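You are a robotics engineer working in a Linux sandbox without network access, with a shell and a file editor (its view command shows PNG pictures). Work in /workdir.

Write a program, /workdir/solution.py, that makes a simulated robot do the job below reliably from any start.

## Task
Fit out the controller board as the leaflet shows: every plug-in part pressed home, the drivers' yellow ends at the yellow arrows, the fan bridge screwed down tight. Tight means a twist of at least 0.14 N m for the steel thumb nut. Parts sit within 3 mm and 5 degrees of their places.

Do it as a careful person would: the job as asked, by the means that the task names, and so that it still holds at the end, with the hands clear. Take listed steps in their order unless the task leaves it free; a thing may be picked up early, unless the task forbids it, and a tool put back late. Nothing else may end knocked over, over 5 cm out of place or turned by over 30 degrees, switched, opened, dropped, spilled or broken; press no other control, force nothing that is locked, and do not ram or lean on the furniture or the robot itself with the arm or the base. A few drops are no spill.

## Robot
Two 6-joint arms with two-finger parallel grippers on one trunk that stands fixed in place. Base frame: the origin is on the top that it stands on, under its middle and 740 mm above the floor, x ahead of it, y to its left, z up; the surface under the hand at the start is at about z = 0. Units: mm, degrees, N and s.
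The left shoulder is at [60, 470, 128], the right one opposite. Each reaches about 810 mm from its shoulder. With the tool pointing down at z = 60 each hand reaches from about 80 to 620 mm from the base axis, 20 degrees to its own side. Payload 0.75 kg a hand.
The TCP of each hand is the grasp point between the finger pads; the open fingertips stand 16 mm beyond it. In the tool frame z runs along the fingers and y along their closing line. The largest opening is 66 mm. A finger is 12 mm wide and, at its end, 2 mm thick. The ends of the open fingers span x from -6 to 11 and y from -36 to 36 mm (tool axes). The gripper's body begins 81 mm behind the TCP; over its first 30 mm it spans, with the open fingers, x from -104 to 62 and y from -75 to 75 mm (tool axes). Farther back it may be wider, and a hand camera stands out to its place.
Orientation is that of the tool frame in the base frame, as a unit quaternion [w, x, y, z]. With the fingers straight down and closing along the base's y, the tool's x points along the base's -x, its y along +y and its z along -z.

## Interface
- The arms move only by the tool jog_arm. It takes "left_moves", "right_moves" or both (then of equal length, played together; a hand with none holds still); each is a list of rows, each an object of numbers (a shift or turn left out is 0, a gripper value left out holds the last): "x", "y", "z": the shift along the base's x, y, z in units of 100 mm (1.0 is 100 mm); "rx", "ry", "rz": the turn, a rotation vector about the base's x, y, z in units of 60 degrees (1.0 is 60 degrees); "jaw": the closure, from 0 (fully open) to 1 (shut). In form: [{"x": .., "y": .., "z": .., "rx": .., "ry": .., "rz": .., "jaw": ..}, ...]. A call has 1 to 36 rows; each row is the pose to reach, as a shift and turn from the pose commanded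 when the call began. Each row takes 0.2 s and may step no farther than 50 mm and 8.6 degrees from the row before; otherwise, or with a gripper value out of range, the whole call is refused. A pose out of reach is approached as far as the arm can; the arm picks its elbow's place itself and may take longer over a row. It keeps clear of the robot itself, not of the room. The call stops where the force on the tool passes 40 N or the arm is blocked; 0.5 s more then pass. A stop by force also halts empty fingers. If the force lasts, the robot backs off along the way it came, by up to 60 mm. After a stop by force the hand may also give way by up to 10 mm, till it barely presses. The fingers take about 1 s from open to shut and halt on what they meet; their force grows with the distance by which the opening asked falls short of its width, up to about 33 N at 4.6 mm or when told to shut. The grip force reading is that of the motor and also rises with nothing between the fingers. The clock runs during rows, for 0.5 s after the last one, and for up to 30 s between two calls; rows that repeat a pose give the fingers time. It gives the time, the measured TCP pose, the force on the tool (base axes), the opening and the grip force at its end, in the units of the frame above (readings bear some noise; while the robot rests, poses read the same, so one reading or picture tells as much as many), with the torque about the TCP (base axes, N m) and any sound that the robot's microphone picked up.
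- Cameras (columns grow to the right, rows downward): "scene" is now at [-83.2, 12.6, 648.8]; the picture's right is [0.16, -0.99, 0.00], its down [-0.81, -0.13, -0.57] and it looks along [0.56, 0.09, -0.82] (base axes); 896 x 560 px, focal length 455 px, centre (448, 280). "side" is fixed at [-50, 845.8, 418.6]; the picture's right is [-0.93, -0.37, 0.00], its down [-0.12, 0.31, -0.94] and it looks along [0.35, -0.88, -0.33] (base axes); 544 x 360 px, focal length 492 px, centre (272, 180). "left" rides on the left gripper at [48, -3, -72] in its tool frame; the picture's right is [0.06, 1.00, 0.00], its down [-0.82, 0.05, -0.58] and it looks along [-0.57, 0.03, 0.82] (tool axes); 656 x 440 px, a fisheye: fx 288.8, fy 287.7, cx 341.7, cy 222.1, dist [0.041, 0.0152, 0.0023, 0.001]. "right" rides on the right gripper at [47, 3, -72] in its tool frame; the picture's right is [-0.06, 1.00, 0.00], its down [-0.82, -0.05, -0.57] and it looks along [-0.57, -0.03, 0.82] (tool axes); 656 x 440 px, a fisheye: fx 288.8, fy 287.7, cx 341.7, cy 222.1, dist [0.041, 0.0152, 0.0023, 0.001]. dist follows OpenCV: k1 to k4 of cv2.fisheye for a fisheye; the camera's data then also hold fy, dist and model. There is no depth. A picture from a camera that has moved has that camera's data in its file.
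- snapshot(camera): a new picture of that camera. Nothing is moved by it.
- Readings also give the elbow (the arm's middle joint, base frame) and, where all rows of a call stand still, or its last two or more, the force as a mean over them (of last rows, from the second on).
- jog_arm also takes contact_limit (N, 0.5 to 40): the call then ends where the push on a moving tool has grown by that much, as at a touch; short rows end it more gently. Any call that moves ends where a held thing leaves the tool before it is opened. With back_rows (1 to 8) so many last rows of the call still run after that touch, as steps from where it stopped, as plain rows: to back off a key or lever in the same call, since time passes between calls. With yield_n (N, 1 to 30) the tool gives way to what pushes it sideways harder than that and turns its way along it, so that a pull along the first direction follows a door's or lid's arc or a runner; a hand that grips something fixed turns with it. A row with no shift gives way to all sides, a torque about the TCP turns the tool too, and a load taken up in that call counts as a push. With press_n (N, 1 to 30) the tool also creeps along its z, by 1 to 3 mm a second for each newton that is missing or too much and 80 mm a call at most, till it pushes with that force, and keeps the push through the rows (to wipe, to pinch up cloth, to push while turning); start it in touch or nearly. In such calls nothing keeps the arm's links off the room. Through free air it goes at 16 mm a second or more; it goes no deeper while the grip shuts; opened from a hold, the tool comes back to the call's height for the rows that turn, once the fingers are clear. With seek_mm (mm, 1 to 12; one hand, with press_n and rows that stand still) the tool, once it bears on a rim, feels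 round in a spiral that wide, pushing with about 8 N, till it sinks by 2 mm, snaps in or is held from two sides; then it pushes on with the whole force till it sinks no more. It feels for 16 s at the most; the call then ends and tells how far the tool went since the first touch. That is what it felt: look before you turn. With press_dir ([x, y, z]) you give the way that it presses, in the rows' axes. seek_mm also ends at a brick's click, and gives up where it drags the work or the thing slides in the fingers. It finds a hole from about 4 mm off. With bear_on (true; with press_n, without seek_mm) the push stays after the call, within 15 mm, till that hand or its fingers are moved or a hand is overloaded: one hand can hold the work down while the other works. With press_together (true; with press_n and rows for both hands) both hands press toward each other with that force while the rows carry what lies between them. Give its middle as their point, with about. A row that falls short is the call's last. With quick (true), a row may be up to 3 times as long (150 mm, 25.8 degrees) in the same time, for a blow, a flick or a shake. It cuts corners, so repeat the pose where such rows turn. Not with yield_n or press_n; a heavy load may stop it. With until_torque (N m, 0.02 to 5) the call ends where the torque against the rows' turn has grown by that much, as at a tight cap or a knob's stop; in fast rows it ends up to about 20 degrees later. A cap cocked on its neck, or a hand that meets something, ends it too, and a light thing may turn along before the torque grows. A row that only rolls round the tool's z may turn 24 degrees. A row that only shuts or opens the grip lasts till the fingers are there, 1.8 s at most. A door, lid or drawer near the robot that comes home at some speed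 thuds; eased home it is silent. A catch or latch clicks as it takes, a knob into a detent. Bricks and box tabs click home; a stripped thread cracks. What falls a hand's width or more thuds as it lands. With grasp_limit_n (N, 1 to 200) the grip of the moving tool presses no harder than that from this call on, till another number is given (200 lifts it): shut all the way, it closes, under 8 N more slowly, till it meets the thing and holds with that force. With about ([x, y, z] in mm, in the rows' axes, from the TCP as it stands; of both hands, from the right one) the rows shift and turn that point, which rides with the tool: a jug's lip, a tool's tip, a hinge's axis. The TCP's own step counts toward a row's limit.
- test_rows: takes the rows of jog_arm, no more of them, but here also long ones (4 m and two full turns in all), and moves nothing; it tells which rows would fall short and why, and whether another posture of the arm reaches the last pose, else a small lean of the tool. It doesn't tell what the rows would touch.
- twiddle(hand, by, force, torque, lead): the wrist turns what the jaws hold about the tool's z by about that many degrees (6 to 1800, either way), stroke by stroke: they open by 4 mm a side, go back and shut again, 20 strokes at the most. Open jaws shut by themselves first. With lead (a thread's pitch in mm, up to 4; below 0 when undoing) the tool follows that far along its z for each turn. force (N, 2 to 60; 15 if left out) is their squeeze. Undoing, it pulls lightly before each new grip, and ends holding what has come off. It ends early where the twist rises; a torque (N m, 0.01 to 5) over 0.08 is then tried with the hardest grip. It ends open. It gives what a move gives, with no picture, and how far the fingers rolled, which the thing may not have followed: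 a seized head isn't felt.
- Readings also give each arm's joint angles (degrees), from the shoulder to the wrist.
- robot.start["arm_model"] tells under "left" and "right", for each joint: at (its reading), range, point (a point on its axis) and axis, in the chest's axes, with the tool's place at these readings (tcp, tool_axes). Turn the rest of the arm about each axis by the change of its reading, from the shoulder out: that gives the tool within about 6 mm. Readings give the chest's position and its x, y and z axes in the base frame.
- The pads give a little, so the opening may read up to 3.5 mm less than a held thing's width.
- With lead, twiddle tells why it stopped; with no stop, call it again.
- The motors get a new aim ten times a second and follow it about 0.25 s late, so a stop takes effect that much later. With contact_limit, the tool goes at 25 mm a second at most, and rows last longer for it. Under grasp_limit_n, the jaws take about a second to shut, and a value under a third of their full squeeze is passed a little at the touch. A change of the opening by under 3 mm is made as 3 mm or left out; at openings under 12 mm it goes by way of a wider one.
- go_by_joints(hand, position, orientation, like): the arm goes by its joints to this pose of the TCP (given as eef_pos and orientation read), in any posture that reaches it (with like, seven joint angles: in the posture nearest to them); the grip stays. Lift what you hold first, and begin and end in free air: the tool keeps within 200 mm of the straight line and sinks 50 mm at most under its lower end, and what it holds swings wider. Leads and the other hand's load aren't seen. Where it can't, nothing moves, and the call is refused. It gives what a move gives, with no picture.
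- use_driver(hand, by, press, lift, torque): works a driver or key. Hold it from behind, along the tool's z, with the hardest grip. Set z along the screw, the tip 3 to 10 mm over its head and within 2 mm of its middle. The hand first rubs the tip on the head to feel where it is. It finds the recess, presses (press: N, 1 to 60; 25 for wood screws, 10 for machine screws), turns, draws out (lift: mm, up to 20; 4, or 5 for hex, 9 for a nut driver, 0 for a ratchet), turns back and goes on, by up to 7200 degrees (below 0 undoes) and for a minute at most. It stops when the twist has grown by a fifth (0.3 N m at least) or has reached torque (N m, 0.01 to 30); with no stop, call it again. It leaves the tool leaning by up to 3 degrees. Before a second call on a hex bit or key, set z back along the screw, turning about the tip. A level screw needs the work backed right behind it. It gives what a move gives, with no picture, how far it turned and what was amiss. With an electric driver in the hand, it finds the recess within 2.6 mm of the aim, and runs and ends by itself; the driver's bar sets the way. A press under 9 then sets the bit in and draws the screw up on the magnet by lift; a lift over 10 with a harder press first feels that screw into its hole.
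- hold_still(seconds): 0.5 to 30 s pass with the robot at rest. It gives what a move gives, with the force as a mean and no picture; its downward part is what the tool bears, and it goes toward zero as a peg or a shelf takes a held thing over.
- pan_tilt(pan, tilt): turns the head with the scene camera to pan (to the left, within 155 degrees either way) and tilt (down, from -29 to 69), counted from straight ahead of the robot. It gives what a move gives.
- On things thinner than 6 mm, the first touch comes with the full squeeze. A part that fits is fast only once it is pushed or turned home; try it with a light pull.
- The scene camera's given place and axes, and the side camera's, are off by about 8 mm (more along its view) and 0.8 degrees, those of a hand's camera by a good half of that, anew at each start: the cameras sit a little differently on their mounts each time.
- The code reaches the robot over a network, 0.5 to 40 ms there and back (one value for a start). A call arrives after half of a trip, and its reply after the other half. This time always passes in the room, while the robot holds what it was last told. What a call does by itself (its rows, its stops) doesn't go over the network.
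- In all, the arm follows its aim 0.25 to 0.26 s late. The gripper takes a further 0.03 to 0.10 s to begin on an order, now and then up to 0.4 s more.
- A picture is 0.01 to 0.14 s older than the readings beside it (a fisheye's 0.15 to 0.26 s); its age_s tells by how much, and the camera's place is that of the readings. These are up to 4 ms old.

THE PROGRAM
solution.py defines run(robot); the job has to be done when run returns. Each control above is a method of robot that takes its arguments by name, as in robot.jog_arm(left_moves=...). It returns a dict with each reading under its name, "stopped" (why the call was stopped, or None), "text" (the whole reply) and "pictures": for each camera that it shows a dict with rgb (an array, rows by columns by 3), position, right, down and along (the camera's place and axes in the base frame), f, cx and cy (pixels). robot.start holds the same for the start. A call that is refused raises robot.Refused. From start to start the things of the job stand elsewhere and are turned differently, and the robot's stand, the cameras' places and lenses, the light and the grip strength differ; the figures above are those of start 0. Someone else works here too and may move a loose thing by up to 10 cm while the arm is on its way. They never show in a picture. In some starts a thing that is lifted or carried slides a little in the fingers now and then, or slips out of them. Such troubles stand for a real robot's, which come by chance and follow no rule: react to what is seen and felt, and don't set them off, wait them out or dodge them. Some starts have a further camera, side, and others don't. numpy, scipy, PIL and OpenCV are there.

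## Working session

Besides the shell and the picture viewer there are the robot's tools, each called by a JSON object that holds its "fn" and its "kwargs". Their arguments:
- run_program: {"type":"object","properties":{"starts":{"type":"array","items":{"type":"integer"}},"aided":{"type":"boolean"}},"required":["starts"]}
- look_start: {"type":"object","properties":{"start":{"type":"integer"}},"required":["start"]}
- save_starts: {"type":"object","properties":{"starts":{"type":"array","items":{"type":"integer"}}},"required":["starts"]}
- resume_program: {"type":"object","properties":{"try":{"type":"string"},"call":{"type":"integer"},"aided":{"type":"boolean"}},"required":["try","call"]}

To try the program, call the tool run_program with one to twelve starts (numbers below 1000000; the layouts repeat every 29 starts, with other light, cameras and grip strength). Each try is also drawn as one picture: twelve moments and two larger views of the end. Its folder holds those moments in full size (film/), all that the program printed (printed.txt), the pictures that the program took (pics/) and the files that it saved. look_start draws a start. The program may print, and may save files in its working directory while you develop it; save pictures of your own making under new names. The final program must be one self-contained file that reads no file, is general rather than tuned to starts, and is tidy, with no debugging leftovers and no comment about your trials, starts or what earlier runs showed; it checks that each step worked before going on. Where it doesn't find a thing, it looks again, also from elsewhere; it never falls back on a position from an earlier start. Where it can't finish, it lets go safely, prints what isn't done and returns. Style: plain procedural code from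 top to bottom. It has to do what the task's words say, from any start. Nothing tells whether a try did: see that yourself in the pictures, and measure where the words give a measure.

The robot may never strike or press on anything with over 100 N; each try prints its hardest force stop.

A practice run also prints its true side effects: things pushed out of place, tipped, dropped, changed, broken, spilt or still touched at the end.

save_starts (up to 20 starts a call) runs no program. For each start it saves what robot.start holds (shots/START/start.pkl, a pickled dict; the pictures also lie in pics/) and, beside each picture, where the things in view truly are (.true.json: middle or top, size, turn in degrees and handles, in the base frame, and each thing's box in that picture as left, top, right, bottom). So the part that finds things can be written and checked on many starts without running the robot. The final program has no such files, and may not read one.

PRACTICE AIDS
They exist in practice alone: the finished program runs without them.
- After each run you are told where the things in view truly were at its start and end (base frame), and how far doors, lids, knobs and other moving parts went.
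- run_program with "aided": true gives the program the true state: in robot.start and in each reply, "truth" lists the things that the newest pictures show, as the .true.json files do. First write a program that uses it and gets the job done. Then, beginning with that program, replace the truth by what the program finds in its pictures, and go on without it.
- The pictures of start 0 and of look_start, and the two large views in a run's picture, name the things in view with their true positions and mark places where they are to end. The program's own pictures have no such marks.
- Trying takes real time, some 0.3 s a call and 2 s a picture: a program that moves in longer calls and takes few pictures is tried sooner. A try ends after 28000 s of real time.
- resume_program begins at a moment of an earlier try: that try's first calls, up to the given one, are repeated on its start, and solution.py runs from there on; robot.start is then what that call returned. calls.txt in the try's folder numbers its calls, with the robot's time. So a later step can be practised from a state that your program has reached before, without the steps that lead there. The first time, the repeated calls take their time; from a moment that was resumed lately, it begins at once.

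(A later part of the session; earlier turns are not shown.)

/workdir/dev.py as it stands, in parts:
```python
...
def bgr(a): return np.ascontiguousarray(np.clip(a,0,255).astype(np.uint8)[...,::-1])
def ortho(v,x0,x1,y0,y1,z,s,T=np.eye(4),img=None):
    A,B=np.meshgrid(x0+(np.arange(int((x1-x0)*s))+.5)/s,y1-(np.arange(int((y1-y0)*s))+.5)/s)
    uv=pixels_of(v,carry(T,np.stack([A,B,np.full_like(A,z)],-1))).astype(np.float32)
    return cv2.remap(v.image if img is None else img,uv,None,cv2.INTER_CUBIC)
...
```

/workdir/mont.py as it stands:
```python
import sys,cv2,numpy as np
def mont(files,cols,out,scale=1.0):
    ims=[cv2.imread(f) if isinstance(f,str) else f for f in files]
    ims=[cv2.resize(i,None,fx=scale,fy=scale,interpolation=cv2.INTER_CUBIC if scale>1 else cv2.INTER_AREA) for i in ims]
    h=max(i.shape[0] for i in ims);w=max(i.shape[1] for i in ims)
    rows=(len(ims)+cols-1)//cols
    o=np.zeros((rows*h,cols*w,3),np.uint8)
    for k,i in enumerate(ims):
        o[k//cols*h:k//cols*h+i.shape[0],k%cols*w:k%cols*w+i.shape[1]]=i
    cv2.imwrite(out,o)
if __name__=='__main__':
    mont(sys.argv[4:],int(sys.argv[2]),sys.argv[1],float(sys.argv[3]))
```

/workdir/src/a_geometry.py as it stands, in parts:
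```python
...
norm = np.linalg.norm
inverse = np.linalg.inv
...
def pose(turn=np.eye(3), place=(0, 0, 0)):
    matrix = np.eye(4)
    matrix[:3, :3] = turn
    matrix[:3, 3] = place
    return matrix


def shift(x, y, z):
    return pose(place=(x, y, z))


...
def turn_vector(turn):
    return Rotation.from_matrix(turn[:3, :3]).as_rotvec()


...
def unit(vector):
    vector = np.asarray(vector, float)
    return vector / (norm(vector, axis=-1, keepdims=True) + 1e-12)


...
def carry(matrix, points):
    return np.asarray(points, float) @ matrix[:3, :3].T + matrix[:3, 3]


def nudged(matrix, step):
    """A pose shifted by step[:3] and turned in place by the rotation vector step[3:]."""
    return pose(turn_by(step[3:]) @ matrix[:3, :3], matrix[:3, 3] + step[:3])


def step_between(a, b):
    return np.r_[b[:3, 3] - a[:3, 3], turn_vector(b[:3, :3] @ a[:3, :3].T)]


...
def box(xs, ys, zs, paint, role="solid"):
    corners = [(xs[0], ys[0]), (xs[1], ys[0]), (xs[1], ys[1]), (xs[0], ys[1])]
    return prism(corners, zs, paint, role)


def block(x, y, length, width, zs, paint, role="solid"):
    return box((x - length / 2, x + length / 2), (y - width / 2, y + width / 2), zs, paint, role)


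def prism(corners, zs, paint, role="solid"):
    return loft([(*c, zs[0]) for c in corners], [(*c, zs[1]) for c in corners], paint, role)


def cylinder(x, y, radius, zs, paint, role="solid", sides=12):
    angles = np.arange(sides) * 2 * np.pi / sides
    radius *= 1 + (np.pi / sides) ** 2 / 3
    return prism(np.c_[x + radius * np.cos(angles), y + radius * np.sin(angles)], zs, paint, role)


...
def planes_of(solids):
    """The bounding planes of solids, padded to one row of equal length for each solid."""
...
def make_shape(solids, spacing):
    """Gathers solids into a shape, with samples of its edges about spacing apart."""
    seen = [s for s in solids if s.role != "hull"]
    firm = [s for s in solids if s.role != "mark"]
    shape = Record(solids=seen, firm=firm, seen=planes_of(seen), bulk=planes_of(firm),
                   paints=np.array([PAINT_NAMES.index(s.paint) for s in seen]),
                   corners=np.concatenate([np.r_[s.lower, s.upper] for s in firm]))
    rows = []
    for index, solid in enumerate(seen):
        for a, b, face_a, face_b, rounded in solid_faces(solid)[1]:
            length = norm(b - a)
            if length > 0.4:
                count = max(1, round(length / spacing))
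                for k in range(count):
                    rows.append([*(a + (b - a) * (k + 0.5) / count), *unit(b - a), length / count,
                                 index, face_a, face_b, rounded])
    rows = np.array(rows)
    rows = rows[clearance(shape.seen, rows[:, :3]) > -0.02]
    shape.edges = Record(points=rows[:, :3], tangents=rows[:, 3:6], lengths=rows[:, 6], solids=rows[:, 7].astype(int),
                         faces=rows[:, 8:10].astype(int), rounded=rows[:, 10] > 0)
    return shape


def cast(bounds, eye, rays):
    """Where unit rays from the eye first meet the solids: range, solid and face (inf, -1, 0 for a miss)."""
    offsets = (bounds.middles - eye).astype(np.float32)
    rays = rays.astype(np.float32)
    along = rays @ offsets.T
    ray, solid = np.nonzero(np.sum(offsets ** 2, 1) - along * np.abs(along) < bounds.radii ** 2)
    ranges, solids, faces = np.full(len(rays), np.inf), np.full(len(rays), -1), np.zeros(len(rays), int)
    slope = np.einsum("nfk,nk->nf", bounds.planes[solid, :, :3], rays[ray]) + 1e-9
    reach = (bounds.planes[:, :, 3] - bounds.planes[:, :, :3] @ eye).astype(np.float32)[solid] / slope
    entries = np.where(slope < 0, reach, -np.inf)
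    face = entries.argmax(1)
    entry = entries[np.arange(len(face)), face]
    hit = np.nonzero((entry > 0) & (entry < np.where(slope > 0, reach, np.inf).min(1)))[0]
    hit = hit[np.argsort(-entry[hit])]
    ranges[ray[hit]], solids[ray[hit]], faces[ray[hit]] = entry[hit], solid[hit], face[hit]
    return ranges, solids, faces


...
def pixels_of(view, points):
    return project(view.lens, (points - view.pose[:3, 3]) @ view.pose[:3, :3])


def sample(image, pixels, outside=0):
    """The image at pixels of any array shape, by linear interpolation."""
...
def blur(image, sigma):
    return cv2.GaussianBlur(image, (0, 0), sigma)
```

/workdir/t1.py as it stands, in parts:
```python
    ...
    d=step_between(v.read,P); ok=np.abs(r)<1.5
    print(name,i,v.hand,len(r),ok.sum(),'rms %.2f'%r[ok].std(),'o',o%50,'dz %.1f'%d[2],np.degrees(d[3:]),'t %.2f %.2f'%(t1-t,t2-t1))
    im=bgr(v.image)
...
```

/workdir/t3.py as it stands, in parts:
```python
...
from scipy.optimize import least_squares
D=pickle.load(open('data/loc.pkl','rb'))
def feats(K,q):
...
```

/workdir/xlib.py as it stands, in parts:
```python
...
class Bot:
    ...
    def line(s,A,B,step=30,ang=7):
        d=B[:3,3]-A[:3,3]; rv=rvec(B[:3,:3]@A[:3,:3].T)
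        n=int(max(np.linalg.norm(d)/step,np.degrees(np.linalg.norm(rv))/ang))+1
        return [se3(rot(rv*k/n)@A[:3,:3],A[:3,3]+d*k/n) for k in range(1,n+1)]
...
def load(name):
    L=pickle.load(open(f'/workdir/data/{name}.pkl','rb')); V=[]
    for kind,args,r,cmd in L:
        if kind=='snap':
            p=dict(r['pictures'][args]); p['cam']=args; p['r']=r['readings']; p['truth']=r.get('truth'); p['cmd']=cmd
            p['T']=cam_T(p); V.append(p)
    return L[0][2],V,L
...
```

View /workdir/v/a.png

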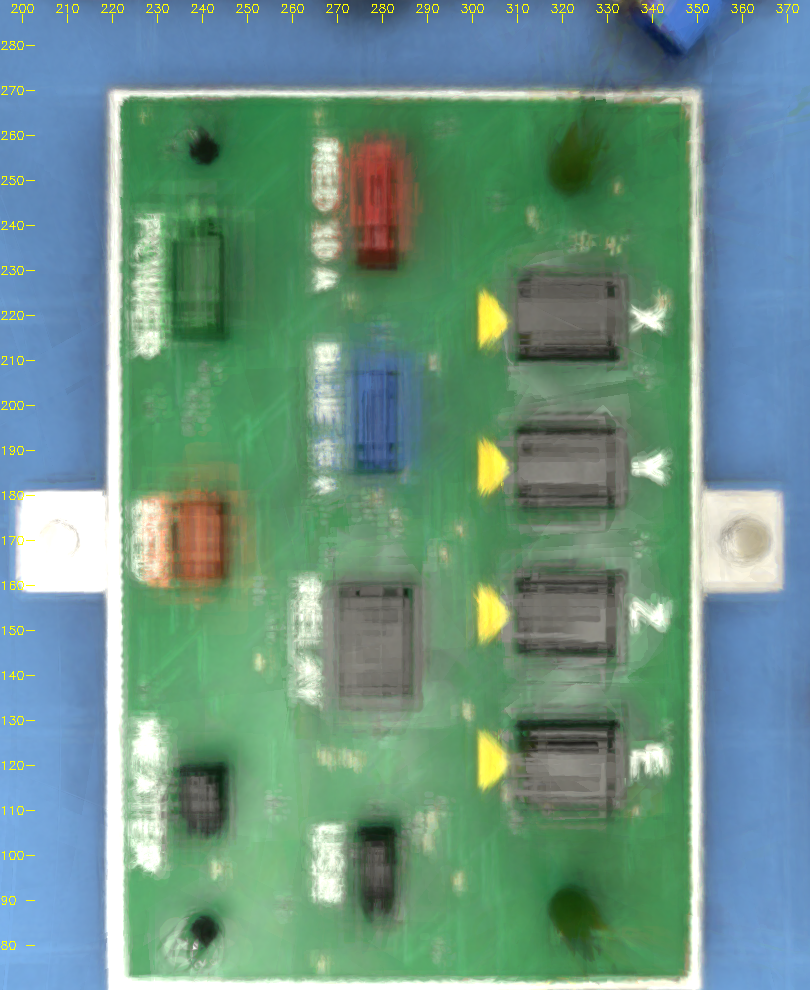

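View /workdir/v/b.png

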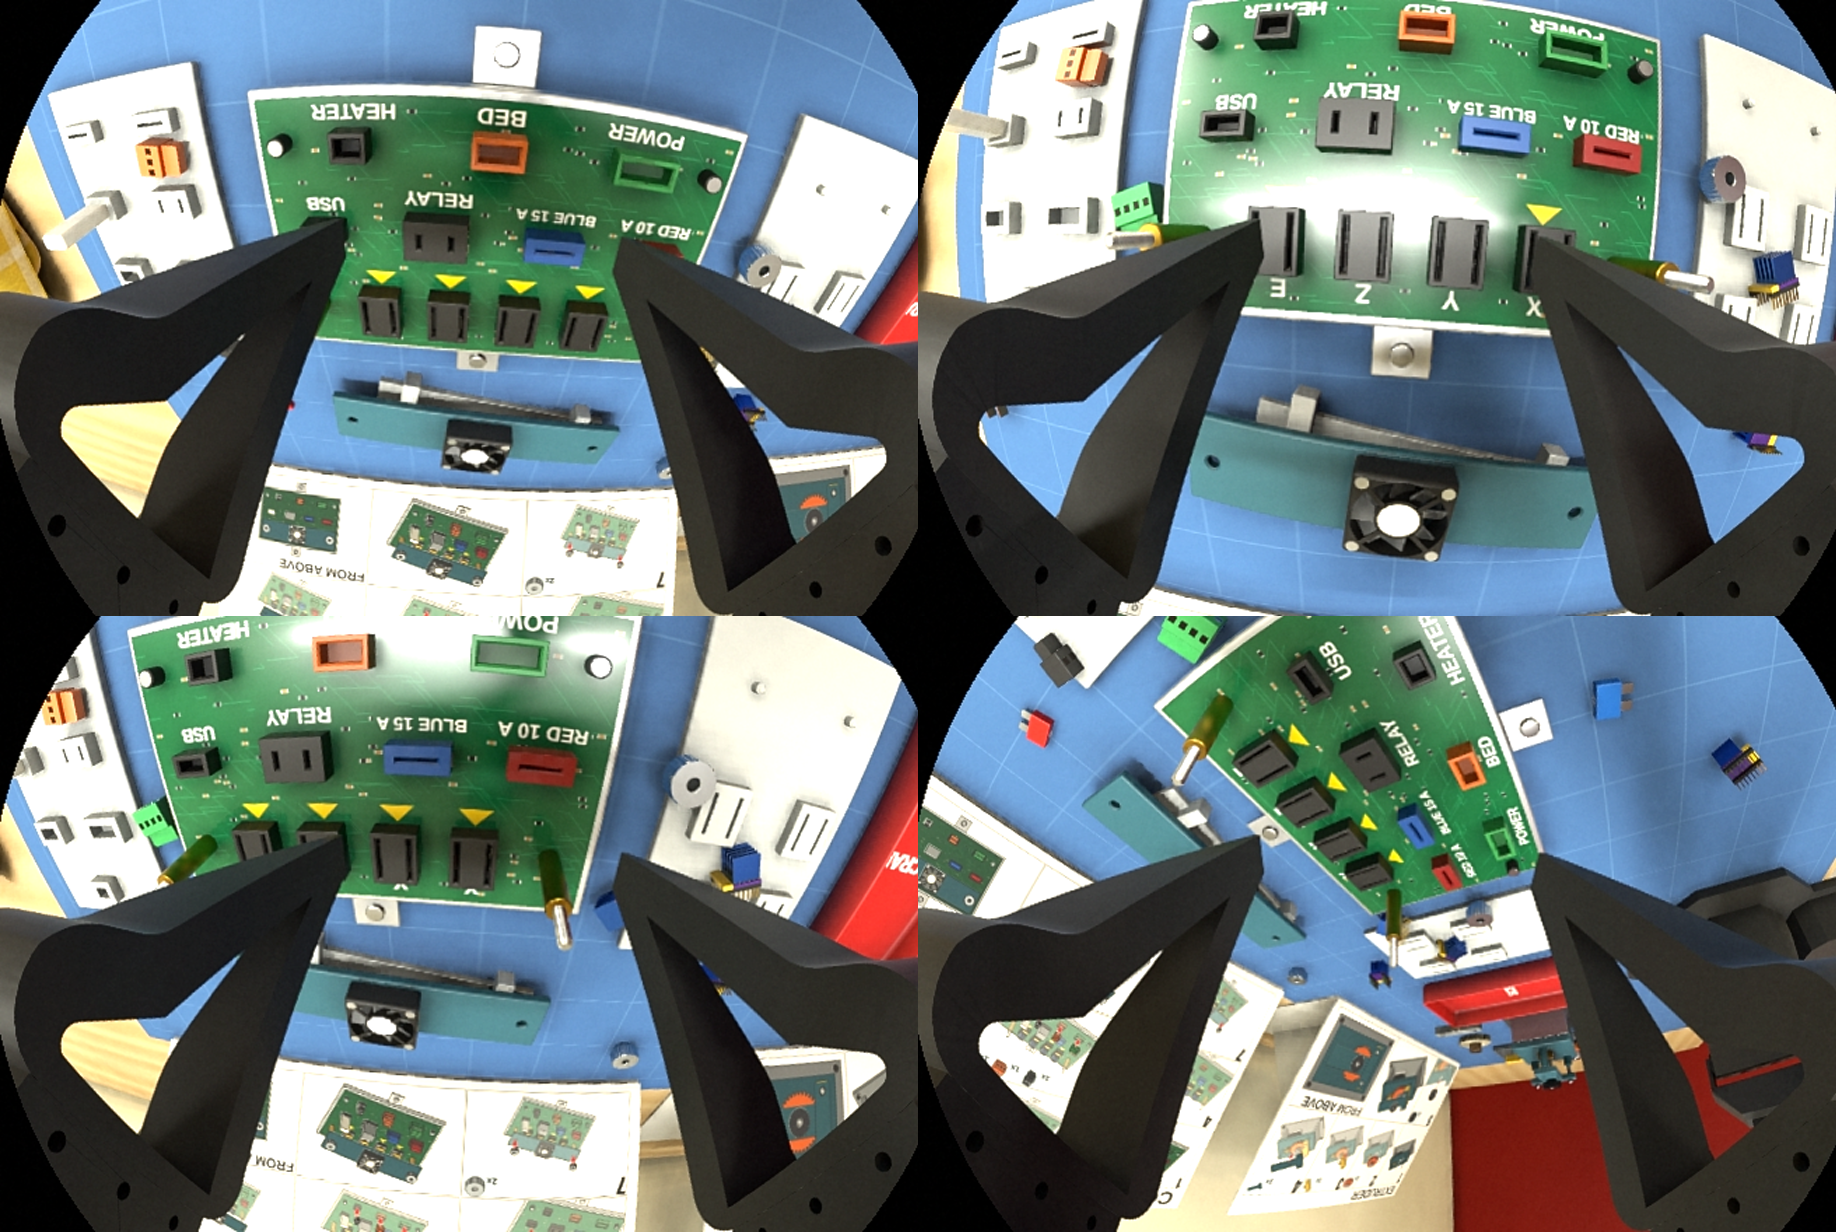

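```bash
cd /workdir; cat > src/e_edges.py <<'E'


# ---------------------------------------------------------------- matching the edges of shapes with pictures

PIXELS_PER_RADIAN = 290.0


def trace(things, eye, rays):
    """What unit rays from the eye meet first, the mat at the latest: range, thing (-1: mat), paint and normal."""
    hits = Record(ranges=np.minimum(eye[2] / np.maximum(-rays[:, 2], 1e-3), 2000), things=np.full(len(rays), -1),
                  paints=np.zeros(len(rays), int), normals=np.tile(Z, (len(rays), 1)))
    for index, thing in enumerate(things):
        turn, shape = thing.pose[:3, :3], thing.shape
        local_eye = (eye - thing.pose[:3, 3]) @ turn
        offset = turn @ (shape.middle - local_eye)
        along = rays @ offset
        near = np.nonzero(offset @ offset - along * np.abs(along) < shape.radius ** 2)[0]
        if len(near):
            ranges, solids, faces = cast(shape.seen, local_eye, rays[near] @ turn)
            first = ranges < hits.ranges[near] + 1.5 * (hits.things[near] < 0)
            near, solids, faces = near[first], solids[first], faces[first]
            hits.ranges[near], hits.things[near], hits.paints[near] = ranges[first], index, shape.paints[solids]
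            hits.normals[near] = shape.seen.planes[solids, faces, :3] @ turn.T
    return hits


def visible_edges(view, thing, others):
    """The edge samples of a thing that a view should show, and the change of tone expected across each."""
    eye, edges = view.pose[:3, 3], thing.shape.edges
    planes = thing.shape.seen.planes[edges.solids[:, None], edges.faces]
    facing = planes[..., :3] @ carry(inverse(thing.pose), eye) > planes[..., 3]
    points = carry(thing.pose, edges.points)
    inside = sample(view.valid, pixels_of(view, points)) > 0.99
    index = np.nonzero(inside & np.where(edges.rounded, facing.sum(1) == 1, facing.any(1)))[0]
    rays, tangents = points[index] - eye, edges.tangents[index] @ thing.pose[:3, :3].T
    ranges = norm(rays, axis=1)
    across = np.cross(rays / ranges[:, None], tangents)
    spans = norm(across, axis=1) * edges.lengths[index] * PIXELS_PER_RADIAN / ranges
    across = unit(across)
    side = across * ranges[:, None] * 0.9 / PIXELS_PER_RADIAN
    hits = trace([thing, *others, *view.fingers], eye, unit(np.r_[rays - side, rays + side]))
    own, paints = hits.things.reshape(2, -1) == 0, hits.paints.reshape(2, -1)
    normals, depths = hits.normals.reshape(2, -1, 3), hits.ranges.reshape(2, -1) - ranges
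    slack = 0.3 + 1.2 * ranges / PIXELS_PER_RADIAN / np.maximum(0.2, np.abs(np.sum(normals * unit(rays), 2)))
    tones = np.sqrt(PAINT_COLOURS[paints] * (0.75 + 0.25 * normals[..., 2:]))
    seen = (own & (np.abs(depths) < slack)).any(0) & (depths > -slack).all(0) & (spans > 0.7)
    seen &= (paints[0] != paints[1]) | (np.sum(normals[0] * normals[1], 0 + 1) < 0.85) | (depths.max(0) > 4)
    return Record(index=index[seen], points=edges.points[index[seen]], across=across[seen], spans=spans[seen],
                  changes=(tones[1] - tones[0])[seen] * ~SHINY[paints[:, seen]].any(0)[:, None],
                  paints=paints[:, seen], own=own[:, seen])


def edge_terms(view, place, edges, reach):
    """Looks for each edge up to reach pixels to both sides of where a thing at this place would show it.

    Returns how far off each was found, its weight, and how a nudge of the thing moves it."""
    eye, points = view.pose[:3, 3], carry(place, edges.points)
    sizes = norm(points - eye, axis=1, keepdims=True) / PIXELS_PER_RADIAN
    across = unit(edges.across - unit(points - eye) * np.sum(edges.across * unit(points - eye), 1, keepdims=True))
    middle = pixels_of(view, points)
    sideways = pixels_of(view, points + across * sizes) - middle
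    lengthways = pixels_of(view, points + np.cross(across, unit(points - eye)) * sizes) - middle
    lengthways *= np.minimum(edges.spans, 9)[:, None] / 3
    steps = np.arange(-np.ceil(2 * reach) - 3, np.ceil(2 * reach) + 4) / 2
    pixels = middle[:, None, None] + steps[:, None, None] * sideways[:, None, None] \
        + np.array([-1, 0, 1])[:, None] * lengthways[:, None, None]
    profile = sample(view.tones, pixels).mean(2)
    slopes = (profile[:, 3:-1] + profile[:, 4:] - profile[:, 1:-3] - profile[:, :-4]) / 3
    strengths = norm(slopes, axis=2)
    agreement = np.einsum("nsk,nk->ns", slopes, unit(edges.changes)) / (strengths + 1e-6)
    sureness = np.clip(norm(edges.changes, axis=1, keepdims=True) / 2.5, 0, 1)
    before, here, after = strengths[:, :-2], strengths[:, 1:-1], strengths[:, 2:]
    offsets = steps[3:-3] + 0.25 * (before - after) / np.minimum(before + after - 2 * here, -1e-6)
    scores = ((here > before) & (here >= after)) * here ** 2 / (here ** 2 + view.grain ** 2) * here ** 0.25
    scores *= 1 - sureness * np.clip(0.55 - agreement[:, 1:-1], 0, 0.95)
    best = (scores * np.exp(-0.5 * (steps[3:-3] / (0.6 * reach)) ** 2)).argmax(1)
    rows = np.arange(len(best))
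    weights = np.minimum(scores[rows, best], 1) * np.minimum(edges.spans, 6) / 6
    moves = np.c_[across, np.cross(points - place[:3, 3], across)] / sizes
    return np.clip(offsets[rows, best], -reach, reach), weights, moves


def tapered(misses, width):
    return np.maximum(0, 1 - (misses / width) ** 2) ** 2
E
python - <<'E'
import re
p='/workdir/src/a_geometry.py'; s=open(p).read()
s=s.replace("""                   corners=np.concatenate([np.r_[s.lower, s.upper] for s in firm]))
""","""                   corners=np.concatenate([np.r_[s.lower, s.upper] for s in firm]))
    shape.middle = (shape.corners.min(0) + shape.corners.max(0)) / 2
    shape.radius = norm(shape.corners - shape.middle, axis=1).max() + 0.5
""")
open(p,'w').write(s)
E
cat >> dev.py <<'E'
def prep(v,fingers=()):
    v.image=v.image.astype(np.float32); v.tones=np.sqrt(blur(v.image,0.5)+4)
    h,w=v.image.shape[:2]; yy,xx=np.mgrid[:h,:w]
    val=(np.hypot(xx-v.lens.centre[0],yy-v.lens.centre[1])<322)&(xx>3)&(yy>3)&(xx<w-4)&(yy<h-4)
    v.fingers=list(fingers); v.grain=0.35
    if not fingers:
        f=cv2.morphologyEx((blur(v.image,1).max(2)<75).astype(np.uint8),cv2.MORPH_OPEN,np.ones((9,9)))
        n,lab=cv2.connectedComponents(f); keep=np.unique(lab[380:]); f=np.isin(lab,keep[keep>0]).astype(np.uint8); f[:135]=0
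        val&=cv2.dilate(f,np.ones((15,15)))==0
    v.valid=val.astype(np.float32); return v
def overlay(v,things,others=(),centre=None,half=60,scale=4,gain=1.3,draw=True):
    if centre is None: c=np.array([328,220]); box=(0,0,656,440)
    else:
        c=pixels_of(v,np.array(centre,float)); box=(int(c[0]-half),int(c[1]-half),2*half,2*half)
    M=np.array([[scale,0,-scale*box[0]+(scale-1)/2],[0,scale,-scale*box[1]+(scale-1)/2]],float)
    im=bgr(cv2.warpAffine(v.image*gain,M,(int(box[2]*scale),int(box[3]*scale)),flags=cv2.INTER_CUBIC))
    for t in things if draw else []:
        e=visible_edges(v,t,[o for o in [*things,*others] if o is not t]); E=t.shape.edges
        d=E.tangents[e.index]*E.lengths[e.index,None]*0.3
        A=pixels_of(v,carry(t.pose,e.points-d))@M[:,:2].T+M[:,2]; B=pixels_of(v,carry(t.pose,e.points+d))@M[:,:2].T+M[:,2]
        for a,b in zip(A,B): cv2.line(im,tuple((a*16).astype(int)),tuple((b*16).astype(int)),(255,0,255),1,cv2.LINE_AA,4)
    return im
def fit_dims(build,P,insts,spacing=3,sched=(4,3,2,2,1.5,1.5,1.2),fixed=(),cam=True,sig=2.0,pose_sig=None,quiet=False):
    "insts: Records with pose, views, others; fits dims P, poses, and (cam) each view's pose against its grid information"
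    names=[k for k in P if k not in fixed]; P=dict(P); P0=dict(P)
    for reach in sched:
        sh=make_shape(build(Record(**P)),spacing); D=[]
        for k in names:
            Q=dict(P);Q[k]+=0.05; pl=planes_of([s for s in build(Record(**Q)) if s.role!='hull']).planes.astype(float)
            E=sh.edges; a=pl[E.solids[:,None],E.faces]; b=sh.seen.planes[E.solids[:,None],E.faces].astype(float)
            g=lambda p:p[...,3]-np.einsum('nfk,nk->nf',p[...,:3],E.points)
            A=np.concatenate([b[...,:3],E.tangents[:,None]],1)
            D.append(np.linalg.solve(A,np.c_[(g(a)-g(b))/0.05,np.zeros(len(A))][...,None])[...,0])
        D=np.array(D).reshape(len(names),len(sh.edges.points),3); n=len(names); N=n+6*len(insts)
        H=np.zeros((N,N)); g=np.zeros(N); st=[]; back=[]
        H[:n,:n]+=np.eye(n)/sig**2; g[:n]+=np.array([P0[k]-P[k] for k in names])/sig**2
        for i,t in enumerate(insts):
            t.shape=sh; sl=slice(n+6*i,n+6*i+6)
            if not hasattr(t,'pose0'): t.pose0=t.pose.copy()
            ps=np.array(getattr(t,'sig',pose_sig if pose_sig is not None else [10,10,10,.3,.3,.3]),float)
            H[sl,sl]+=np.diag(1/ps**2); g[sl]+=step_between(t.pose,t.pose0)/ps**2
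            for v in t.views:
                e=visible_edges(v,t,t.others)
                if len(e.index)<5: continue
                m,w,J=edge_terms(v,t.pose,e,reach); w=w*tapered(m,reach*1.1)/0.5**2
                A=np.zeros((len(m),N)); A[:,sl]=J; A[:,:n]=np.einsum('pnk,nk->np',D[:,e.index]@t.pose[:3,:3].T,J[:,:3])
                H+=A.T@(A*w[:,None]); g+=A.T@(w*m); st.append(np.c_[m,w])
                if cam:
                    if not hasattr(v,'pose0'): v.pose0=v.pose.copy()
                    C=-np.c_[J[:,:3],J[:,3:]+np.cross(t.pose[:3,3]-v.pose[:3,3],J[:,:3])]
                    Hc=C.T@(C*w[:,None])+v.H; gc=C.T@(w*m)+v.H@step_between(v.pose,v.pose0); B=A.T@(C*w[:,None])
                    H-=B@np.linalg.solve(Hc,B.T); g-=B@np.linalg.solve(Hc,gc); back.append((v,Hc,gc,B))
        x=np.linalg.solve(H,g)
        for k,d in zip(names,x): P[k]+=d
        for i,t in enumerate(insts): t.pose=nudged(t.pose,x[n+6*i:n+6*i+6])
        for v,Hc,gc,B in back: v.pose=nudged(v.pose,np.linalg.solve(Hc,gc-B.T@x))
    st=np.concatenate(st); sd=np.sqrt(np.diag(inverse(H)))
    if not quiet:
        print('n',len(st),'rms %.2f'%np.sqrt(np.average(st[:,0]**2,weights=st[:,1])),'within.7: %.2f'%np.mean((np.abs(st[:,0])<.7)&(st[:,1]>0.1)))
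        print(', '.join('%s=%.2f'%(k,P[k])+('(%.1f)'%s if s>0.08 else '') for k,s in zip(names,sd)))
    sh=make_shape(build(Record(**P)),spacing)
    for t in insts: t.shape=sh
    return P
E
cat > t4.py <<'E'
from dev import *
D=pickle.load(open('data/loc.pkl','rb')); s,V=D['views1']
V=[prep(v) for v in V[5:]]
# plane sweep on small windows
def sweep(x,y,hw,hh):
    out=[]
    for z in np.arange(2,22,0.5):
        S=[]
        for v in V:
            ok=ortho(v,x-hw,x+hw,y-hh,y+hh,z,2,img=v.valid)
            if ok.min()>0.9:
                o=ortho(v,x-hw,x+hw,y-hh,y+hh,z,2).sum(2); o=o-blur(o,4); S.append(o/o.std())
        out.append((np.mean(S,0).std(),z))
    return max(out)
for n,a in dict(bed=(228,112,4,16),arrow=(303,186,4,8),drv=(321,186,10,7),relay=(279,146,7,10),fuse=(279,198,4,11),usb=(279,96,4,8),orange=(239,170,6,10),tab=(208,170,10,12)).items(): print(n,sweep(*a))
def mosaic(z,x0,x1,y0,y1,sc):
    S=[]
    for v in V:
        o=ortho(v,x0,x1,y0,y1,z,sc); o[ortho(v,x0,x1,y0,y1,z,sc,img=v.valid)<0.9]=np.nan; S.append(o)
    im=bgr(np.nan_to_num(np.nanmedian(S,0))*1.3)
    for x in range(200,375,10): cv2.putText(im,str(x-285),(int((x-x0)*sc)-12,12),0,0.4,(0,255,255)); cv2.line(im,(int((x-x0)*sc),14),(int((x-x0)*sc),22),(0,255,255))
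    for y in range(70,290,10): cv2.putText(im,str(y-170),(0,int((y1-y)*sc)+4),0,0.4,(0,255,255)); cv2.line(im,(26,int((y1-y)*sc)),(34,int((y1-y)*sc)),(0,255,255))
    return im
mont([mosaic(z,195,375,60,280,5) for z in (5.6,14)],2,'v/a.png')
E
python t4.py 2>/dev/null
```

```text
bed (np.float32(0.88590044), np.float64(12.5))
arrow (np.float32(0.8992115), np.float64(12.5))
drv (np.float32(0.9091797), np.float64(21.5))
relay (np.float32(0.93982595), np.float64(21.5))
fuse (np.float32(0.9100394), np.float64(21.5))
usb (np.float32(0.80362916), np.float64(21.5))
orange (np.float32(0.6844847), np.float64(21.5))
tab (np.float32(0.8666226), np.float64(3.5))
```

View /workdir/v/a.png

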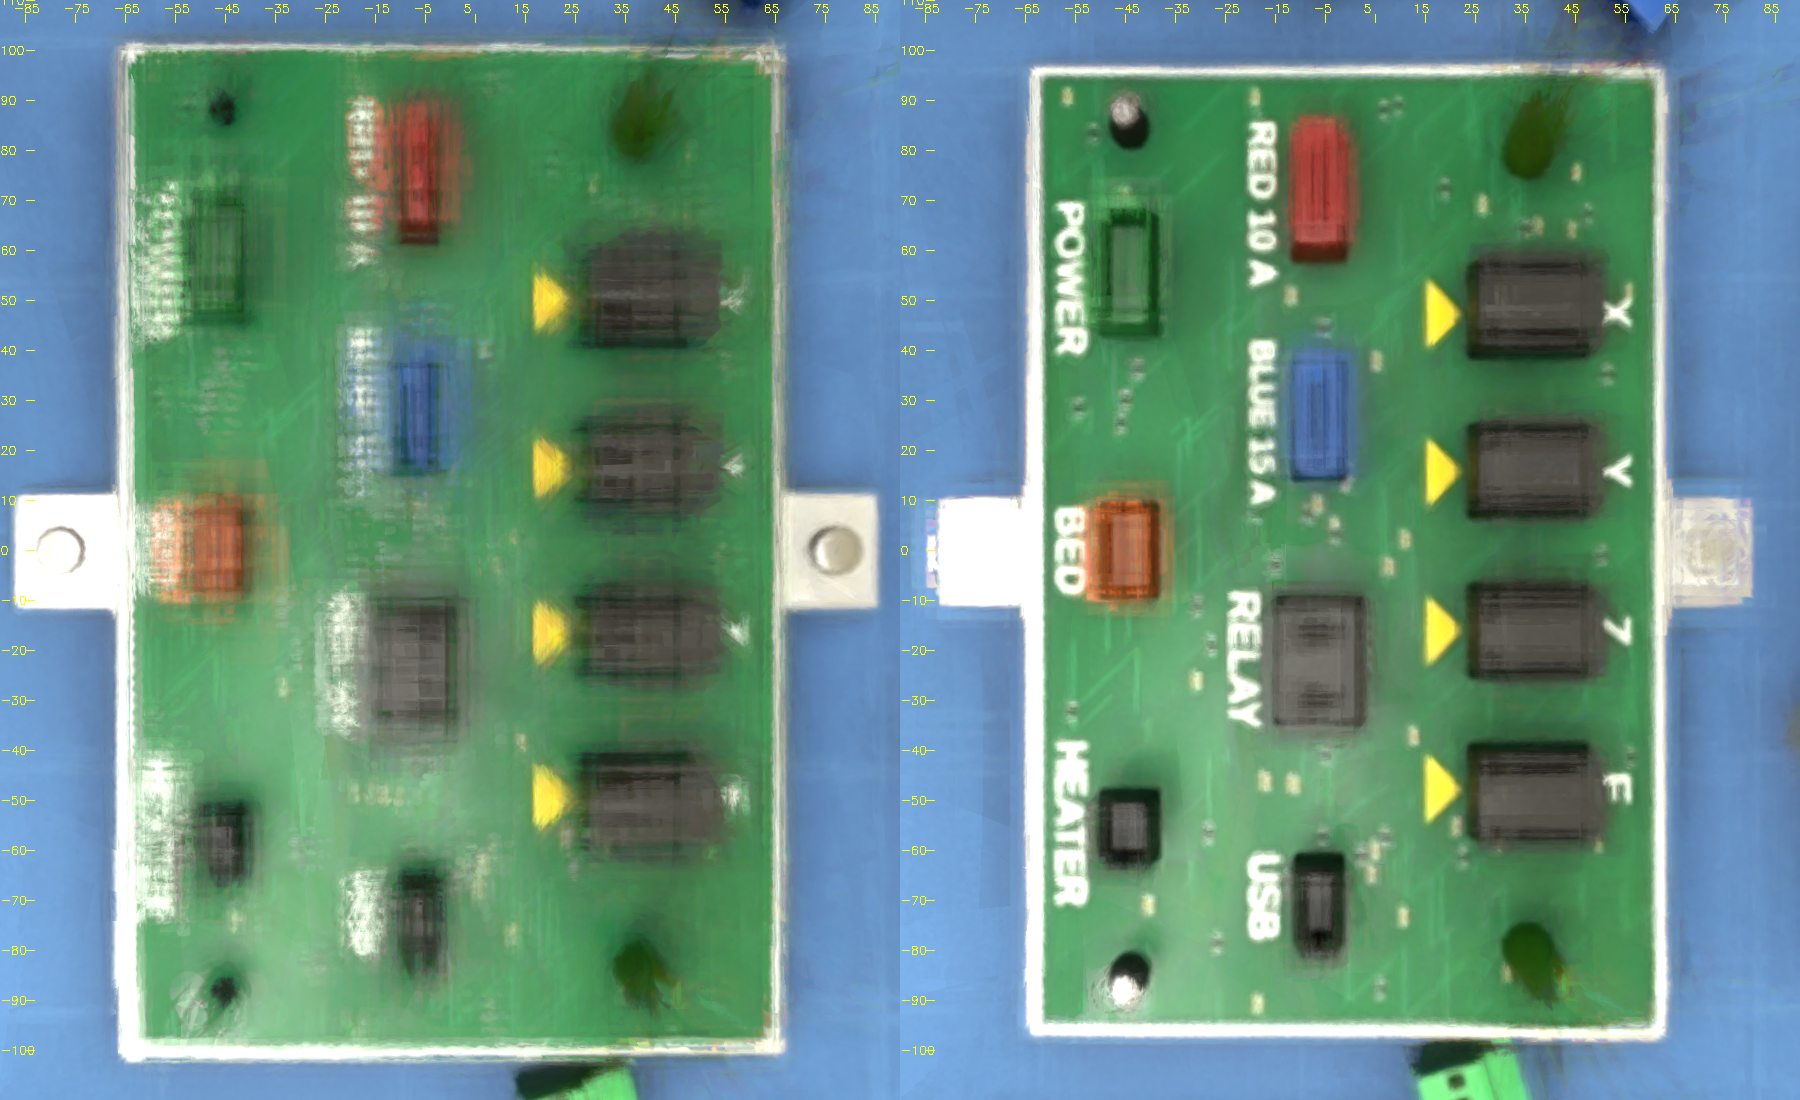

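```bash
cd /workdir; cat > t5.py <<'E'
from dev import *
D=pickle.load(open('data/loc.pkl','rb')); s,V=D['views1']
V=[prep(v) for v in V[5:]]
def build(p):
    S=[block(0,0,p.px,p.py,(0,p.pz),'steel'),block(0,0,p.bx,p.by,(p.pz,p.bz),'pcb'),block(0,0,p.tx,p.ty,(0,p.tz),'steel')]
    def sock(x,y,l,w,z,paint,slots):
        S.append(block(x,y,l,w,(p.bz,z),paint))
        for dy,a,b in slots: S.append(block(x,y+dy,a,b,(z-0.5,z+0.03),'hole','mark'))
    for y in (p.dy1,p.dy2,-p.dy2,-p.dy1):
        sock(p.dx,y,p.dl,p.dw,p.dz,'socket',[(p.dsy,p.dsl,p.dsw),(-p.dsy,p.dsl,p.dsw)])
        S.append(prism([(p.ax0,y-p.aw),(p.ax1,y),(p.ax0,y+p.aw)],(p.bz-0.5,p.bz+0.03),'yellow','mark'))
    sock(p.mx,p.ry,p.fl,p.fw,p.fz,'red socket',[(0,p.fsl,p.fsw)]); sock(p.mx,p.by_,p.fl,p.fw,p.fz,'blue socket',[(0,p.fsl,p.fsw)])
    sock(p.mx,p.rly,p.rl,p.rw,p.rz,'socket',[(p.rsy,p.rsl,p.rsw),(-p.rsy,p.rsl,p.rsw)])
    sock(p.mx,p.uy,p.ul,p.uw,p.uz,'socket',[(0,p.usl,p.usw)])
    for y,w,paint in((p.gy,20,'green socket'),(p.oy,15,'orange socket'),(p.ky,10,'socket')): sock(p.nx,y,p.nl,w+p.nw,p.nz,paint,[(0,p.nsl,w+p.nsw)])
    for k in(1,-1):
        S+=[cylinder(p.qx,k*p.qy,p.qr,(p.bz,p.qz),'brass'),cylinder(p.qx,k*p.qy,p.sr,(p.qz,p.sz),'steel'),cylinder(p.cx,k*p.cy,p.cr,(p.bz,p.cz),'black')]
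    return S
P=dict(px=130,py=196,pz=11,bx=124,by=190,bz=12.6,tx=174,ty=23,tz=3,dx=36,dy1=48,dy2=16,dl=25,dw=19,dz=21.6,dsy=6.3,dsl=21,dsw=2,ax0=15,ax1=22,aw=7,mx=-6,ry=72,by_=26,fl=10.5,fw=25,fz=21.6,fsl=2,fsw=17,rly=-22,rl=18,rw=26,rz=21.6,rsy=5,rsl=7,rsw=2,uy=-70,ul=10,uw=18,uz=21.6,usl=5,usw=13,gy=56,oy=0,ky=-56,nx=-44,nl=12,nw=4.5,nz=21.6,nsl=8,nsw=0,qx=36,qy=80,qr=4.5,qz=52,sr=2.5,sz=68,cx=-44,cy=84,cr=3.5,cz=23)
t=Record(pose=shift(285,170,0),views=V,others=[],sig=[5,5,.01,1e-4,1e-4,.05])
P=fit_dims(build,P,[t],spacing=3,sched=(4,3,3,2,2,1.5,1.5,1.2,1.2))
print(t.pose[:3,3],np.degrees(turn_vector(t.pose)))
pickle.dump((P,t.pose),open('data/boardfit.pkl','wb'))
mont([overlay(V[i],[t],centre=c,half=110,scale=4) for i,c in ((22,(290,170,20)),(25,(300,215,20)),(6,(310,120,20)),(19,(260,200,20)))],2,'v/a.png')
E
time python t5.py
```

```text
n 29721 rms 0.28 within.7: 0.87
px=130.64, py=198.54, pz=10.30, bx=123.65, by=191.65, bz=12.09, tx=175.19, ty=23.27, tz=2.71, dx=36.02, dy1=48.02, dy2=16.00, dl=23.74, dw=18.77, dz=21.76, dsy=6.35, dsl=20.00, dsw=2.29, ax0=15.82, ax1=23.15, aw=7.55, mx=-5.97, ry=70.19, by_=26.04, fl=10.84, fw=23.85, fz=21.87, fsl=2.19, fsw=16.08(0.1), rly=-21.97, rl=17.74, rw=25.80, rz=21.98, rsy=6.50, rsl=7.79, rsw=2.34, uy=-69.94, ul=9.74, uw=17.77, uz=21.96, usl=6.06, usw=13.61, gy=55.03, oy=0.04, ky=-54.97, nx=-43.95, nl=11.79, nw=4.09, nz=21.85, nsl=7.91, nsw=0.68, qx=36.09, qy=79.96, qr=4.72, qz=49.40(0.1), sr=1.70, sz=67.33, cx=-43.98, cy=85.15, cr=3.88, cz=20.48(0.1)
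[284.76 169.76   0.  ] [-0.   -0.01  0.01]
real	0m13.812s
user	0m13.351s
sys	0m0.384s
```

View /workdir/v/a.png

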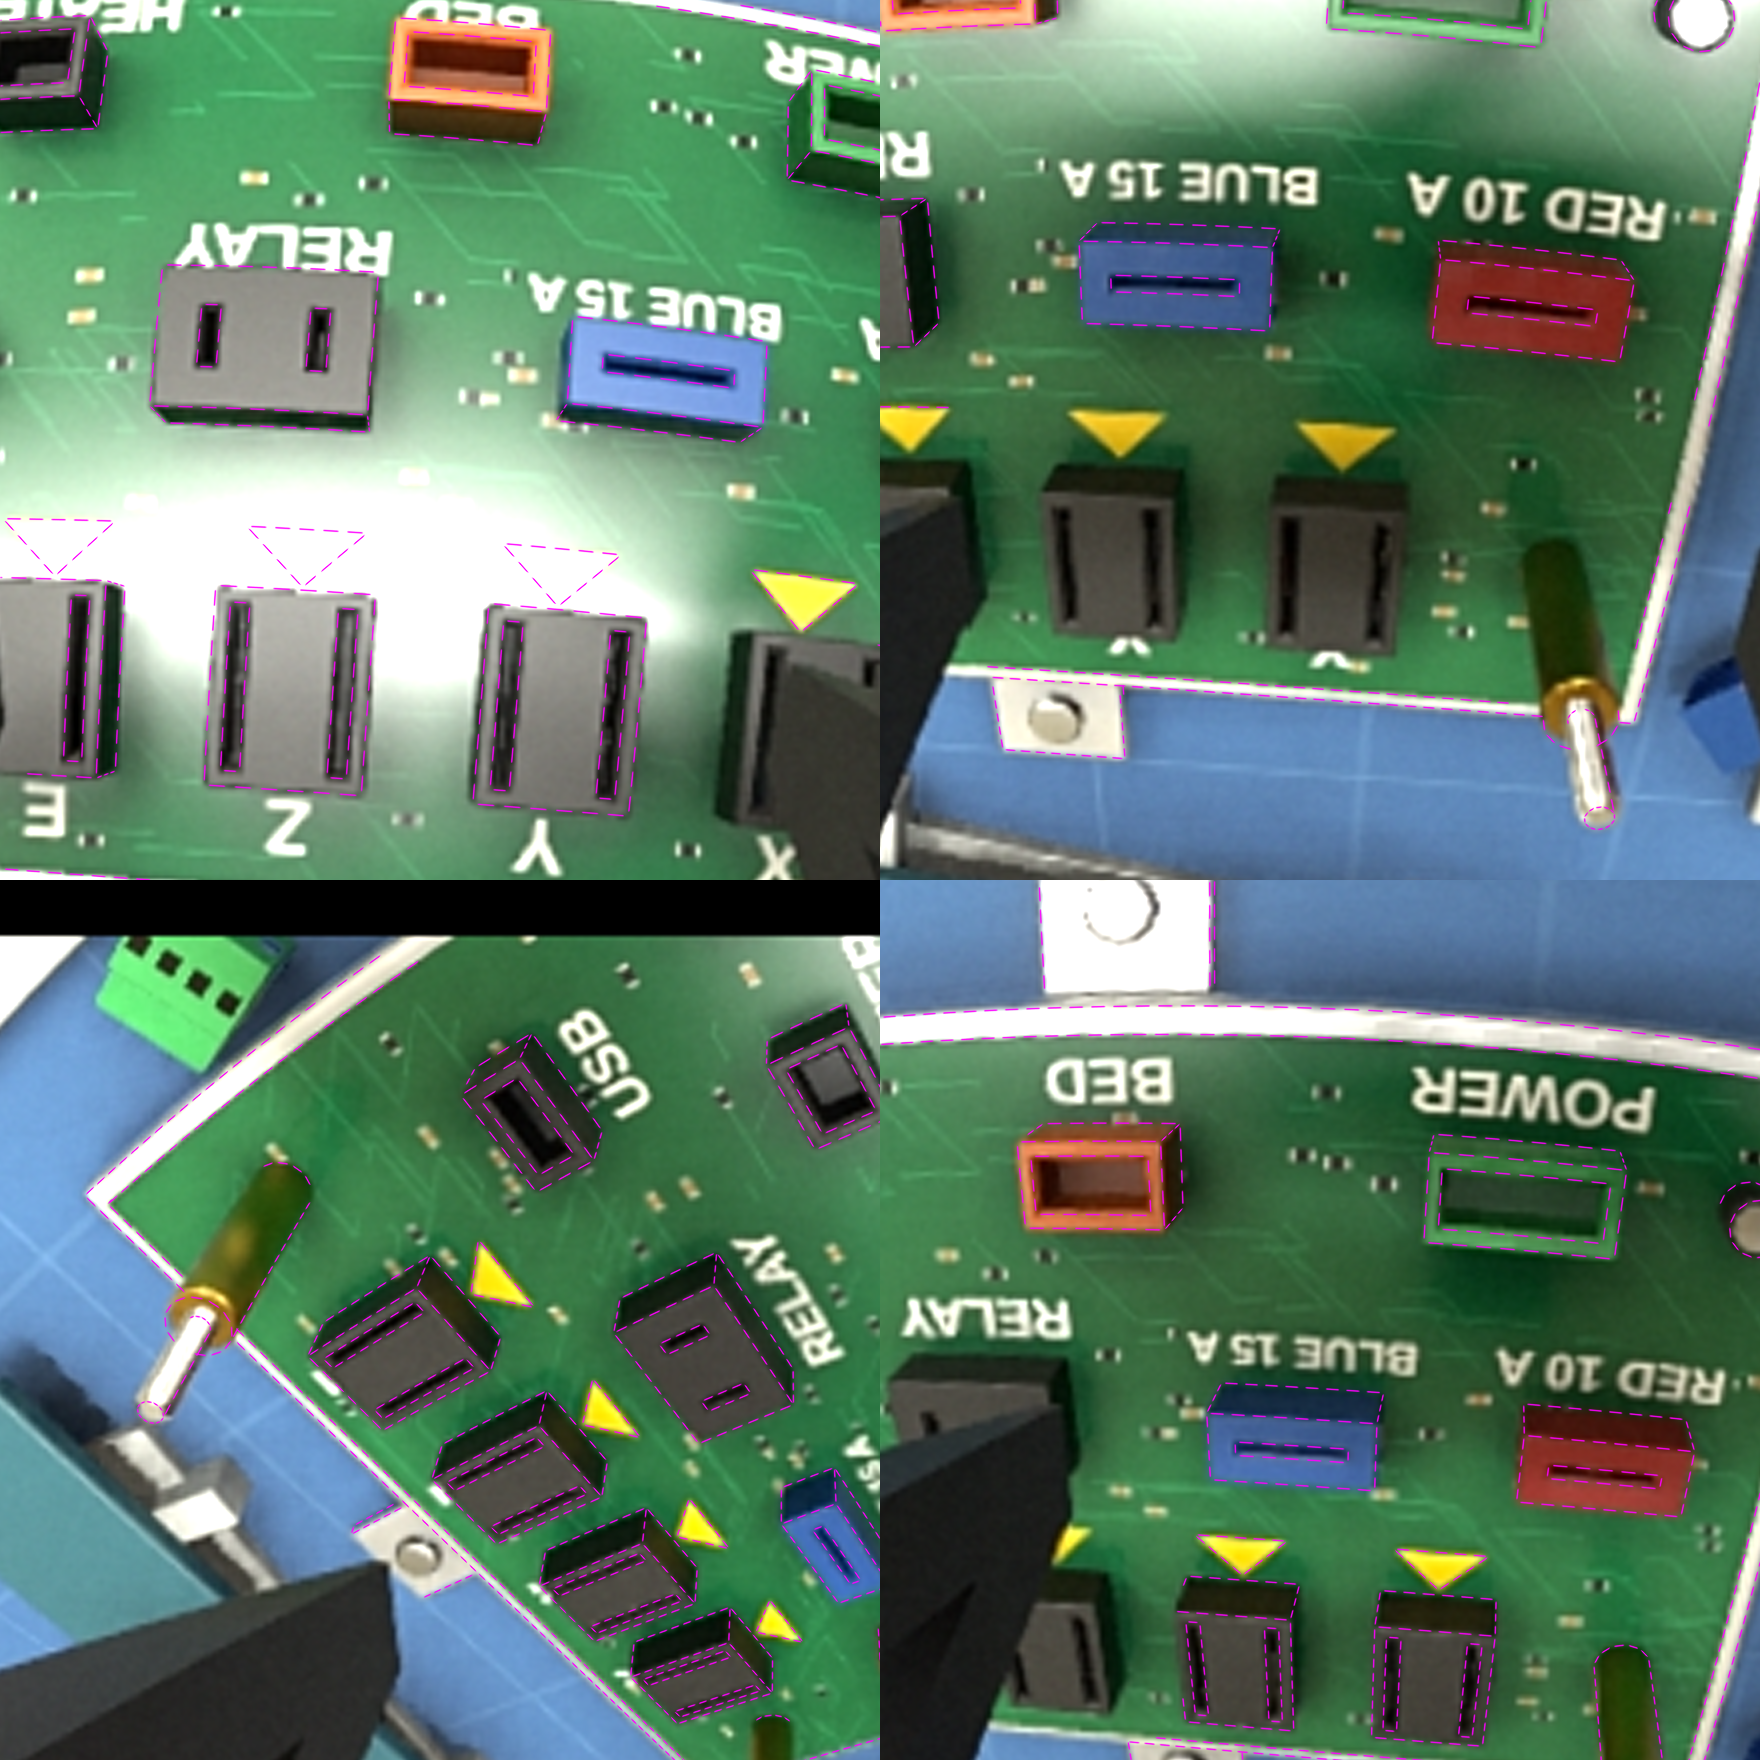

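```bash
cd /workdir; cat > t6.py <<'E'
from dev import *
D=pickle.load(open('data/loc.pkl','rb')); ims=[]
for name in ('close1','close5','close12'):
    s,V=D[name]; last=None; grp={}
    for v in V:
        if v.aim is None: continue
        grp.setdefault(str(v.aim['name'])+str(v.aim['centre']) if isinstance(v.aim,dict) else str(v.aim),[]).append(v)
    for k,G in grp.items(): print(name,k,len(G),G[0].hand,G[0].aim)
E
python t6.py | cut -c1-260
```

```text
close1 [97, 223, 12] 7 left [97, 223, 12]
close1 [164, 169, 3] 7 left [164, 169, 3]
close1 [316, 340, 14] 7 left [316, 340, 14]
close1 [277, 300, 13] 7 left [277, 300, 13]
close1 [408, -65, 8] 6 right [408, -65, 8]
close1 [244, 20, 12] 6 right [244, 20, 12]
close1 [368, 23, 11] 3 right [368, 23, 11]
close1 [268, -34, 28] 6 right [268, -34, 28]
close5 [197, 98, 6] 7 left [197, 98, 6]
close5 [130, 197, 7] 7 left [130, 197, 7]
close5 [227, 372, 18] 7 left [227, 372, 18]
close5 [170, 298, 14] 6 left [170, 298, 14]
close5 [441, -4, 24] 3 right [441, -4, 24]
close12 [181, 71, 3] 7 left [181, 71, 3]
close12 [398, 340, 9] 6 left [398, 340, 9]
close12 [166, 13, 6] 6 right [166, 13, 6]
close12 [444, 10, 5] 2 right [444, 10, 5]
```

```bash
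cd /workdir; cat > t6.py <<'E'
from dev import *
D=pickle.load(open('data/loc.pkl','rb')); 
base={'close1':(-5,2,0),'close5':(-1.4,.5,0),'close12':(-4.9,1,0)}
rows=[]
for name in ('close1','close5','close12'):
    s,V=D[name]; grp={}
    for v in V: grp.setdefault(str(v.aim),[]).append(v)
    for k,G in grp.items():
        t=[t for v in G for t in v.truth if t['centre']==G[0].aim][:1]; print(name,[(t['name'],t['centre'],t['size'],t['yaw'],t['tilt']) for t in t])
        r=[overlay(prep(v),[],centre=np.array(v.aim)+base[name],half=50,scale=2.6) for v in G]
        rows.append(r+[r[0]*0]*(7-len(r)))
mont(sum(rows[:6],[]),7,'v/a.png'); mont(sum([rows[i] for i in (6,7,8,9,10,14)],[]),7,'v/b.png')
E
python t6.py | cut -c1-260
```

```text
close1 [('stepper driver', [97.0, 223.0, 12.0], [15.0, 20.0, 23.0], 127.0, 180)]
close1 [('blue fuse', [164.0, 169.0, 3.0], [19.0, 5.0, 19.0], 81.0, 90)]
close1 [('stepper driver', [316.0, 340.0, 14.0], [15.0, 20.0, 23.0], -158.0, 96)]
close1 [('steel thumb nut', [277.0, 300.0, 13.0], [20.0, 20.0, 13.0], 25.0, 0)]
close1 [('grey relay', [408.0, -65.0, 8.0], [23.0, 16.0, 33.0], -76.0, 90)]
close1 [('orange terminal plug', [244.0, 20.0, 12.0], [15.0, 12.0, 22.0], -7.0, 90)]
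close1 []
close1 []
close5 [('green terminal plug', [197.0, 98.0, 6.0], [20.0, 12.0, 22.0], -35.0, 90)]
close5 [('steel thumb nut', [130.0, 197.0, 7.0], [20.0, 20.0, 13.0], -54.0, 0)]
close5 [('stepper driver', [227.0, 372.0, 18.0], [15.0, 20.0, 23.0], -85.0, 0)]
close5 [('stepper driver', [170.0, 298.0, 14.0], [15.0, 20.0, 23.0], -52.0, 96)]
close5 [('grey relay', [441.0, -4.0, 24.0], [23.0, 16.0, 33.0], -4.0, 0)]
close12 [('red fuse', [181.0, 71.0, 3.0], [19.0, 5.0, 19.0], -86.0, 90)]
close12 [('steel thumb nut', [398.0, 340.0, 9.0], [20.0, 20.0, 13.0], -95.0, 90)]
close12 [('orange terminal plug', [166.0, 13.0, 6.0], [15.0, 12.0, 22.0], -42.0, 90)]
close12 [('black terminal plug', [444.0, 10.0, 5.0], [10.0, 12.0, 22.0], -105.0, 90)]
```

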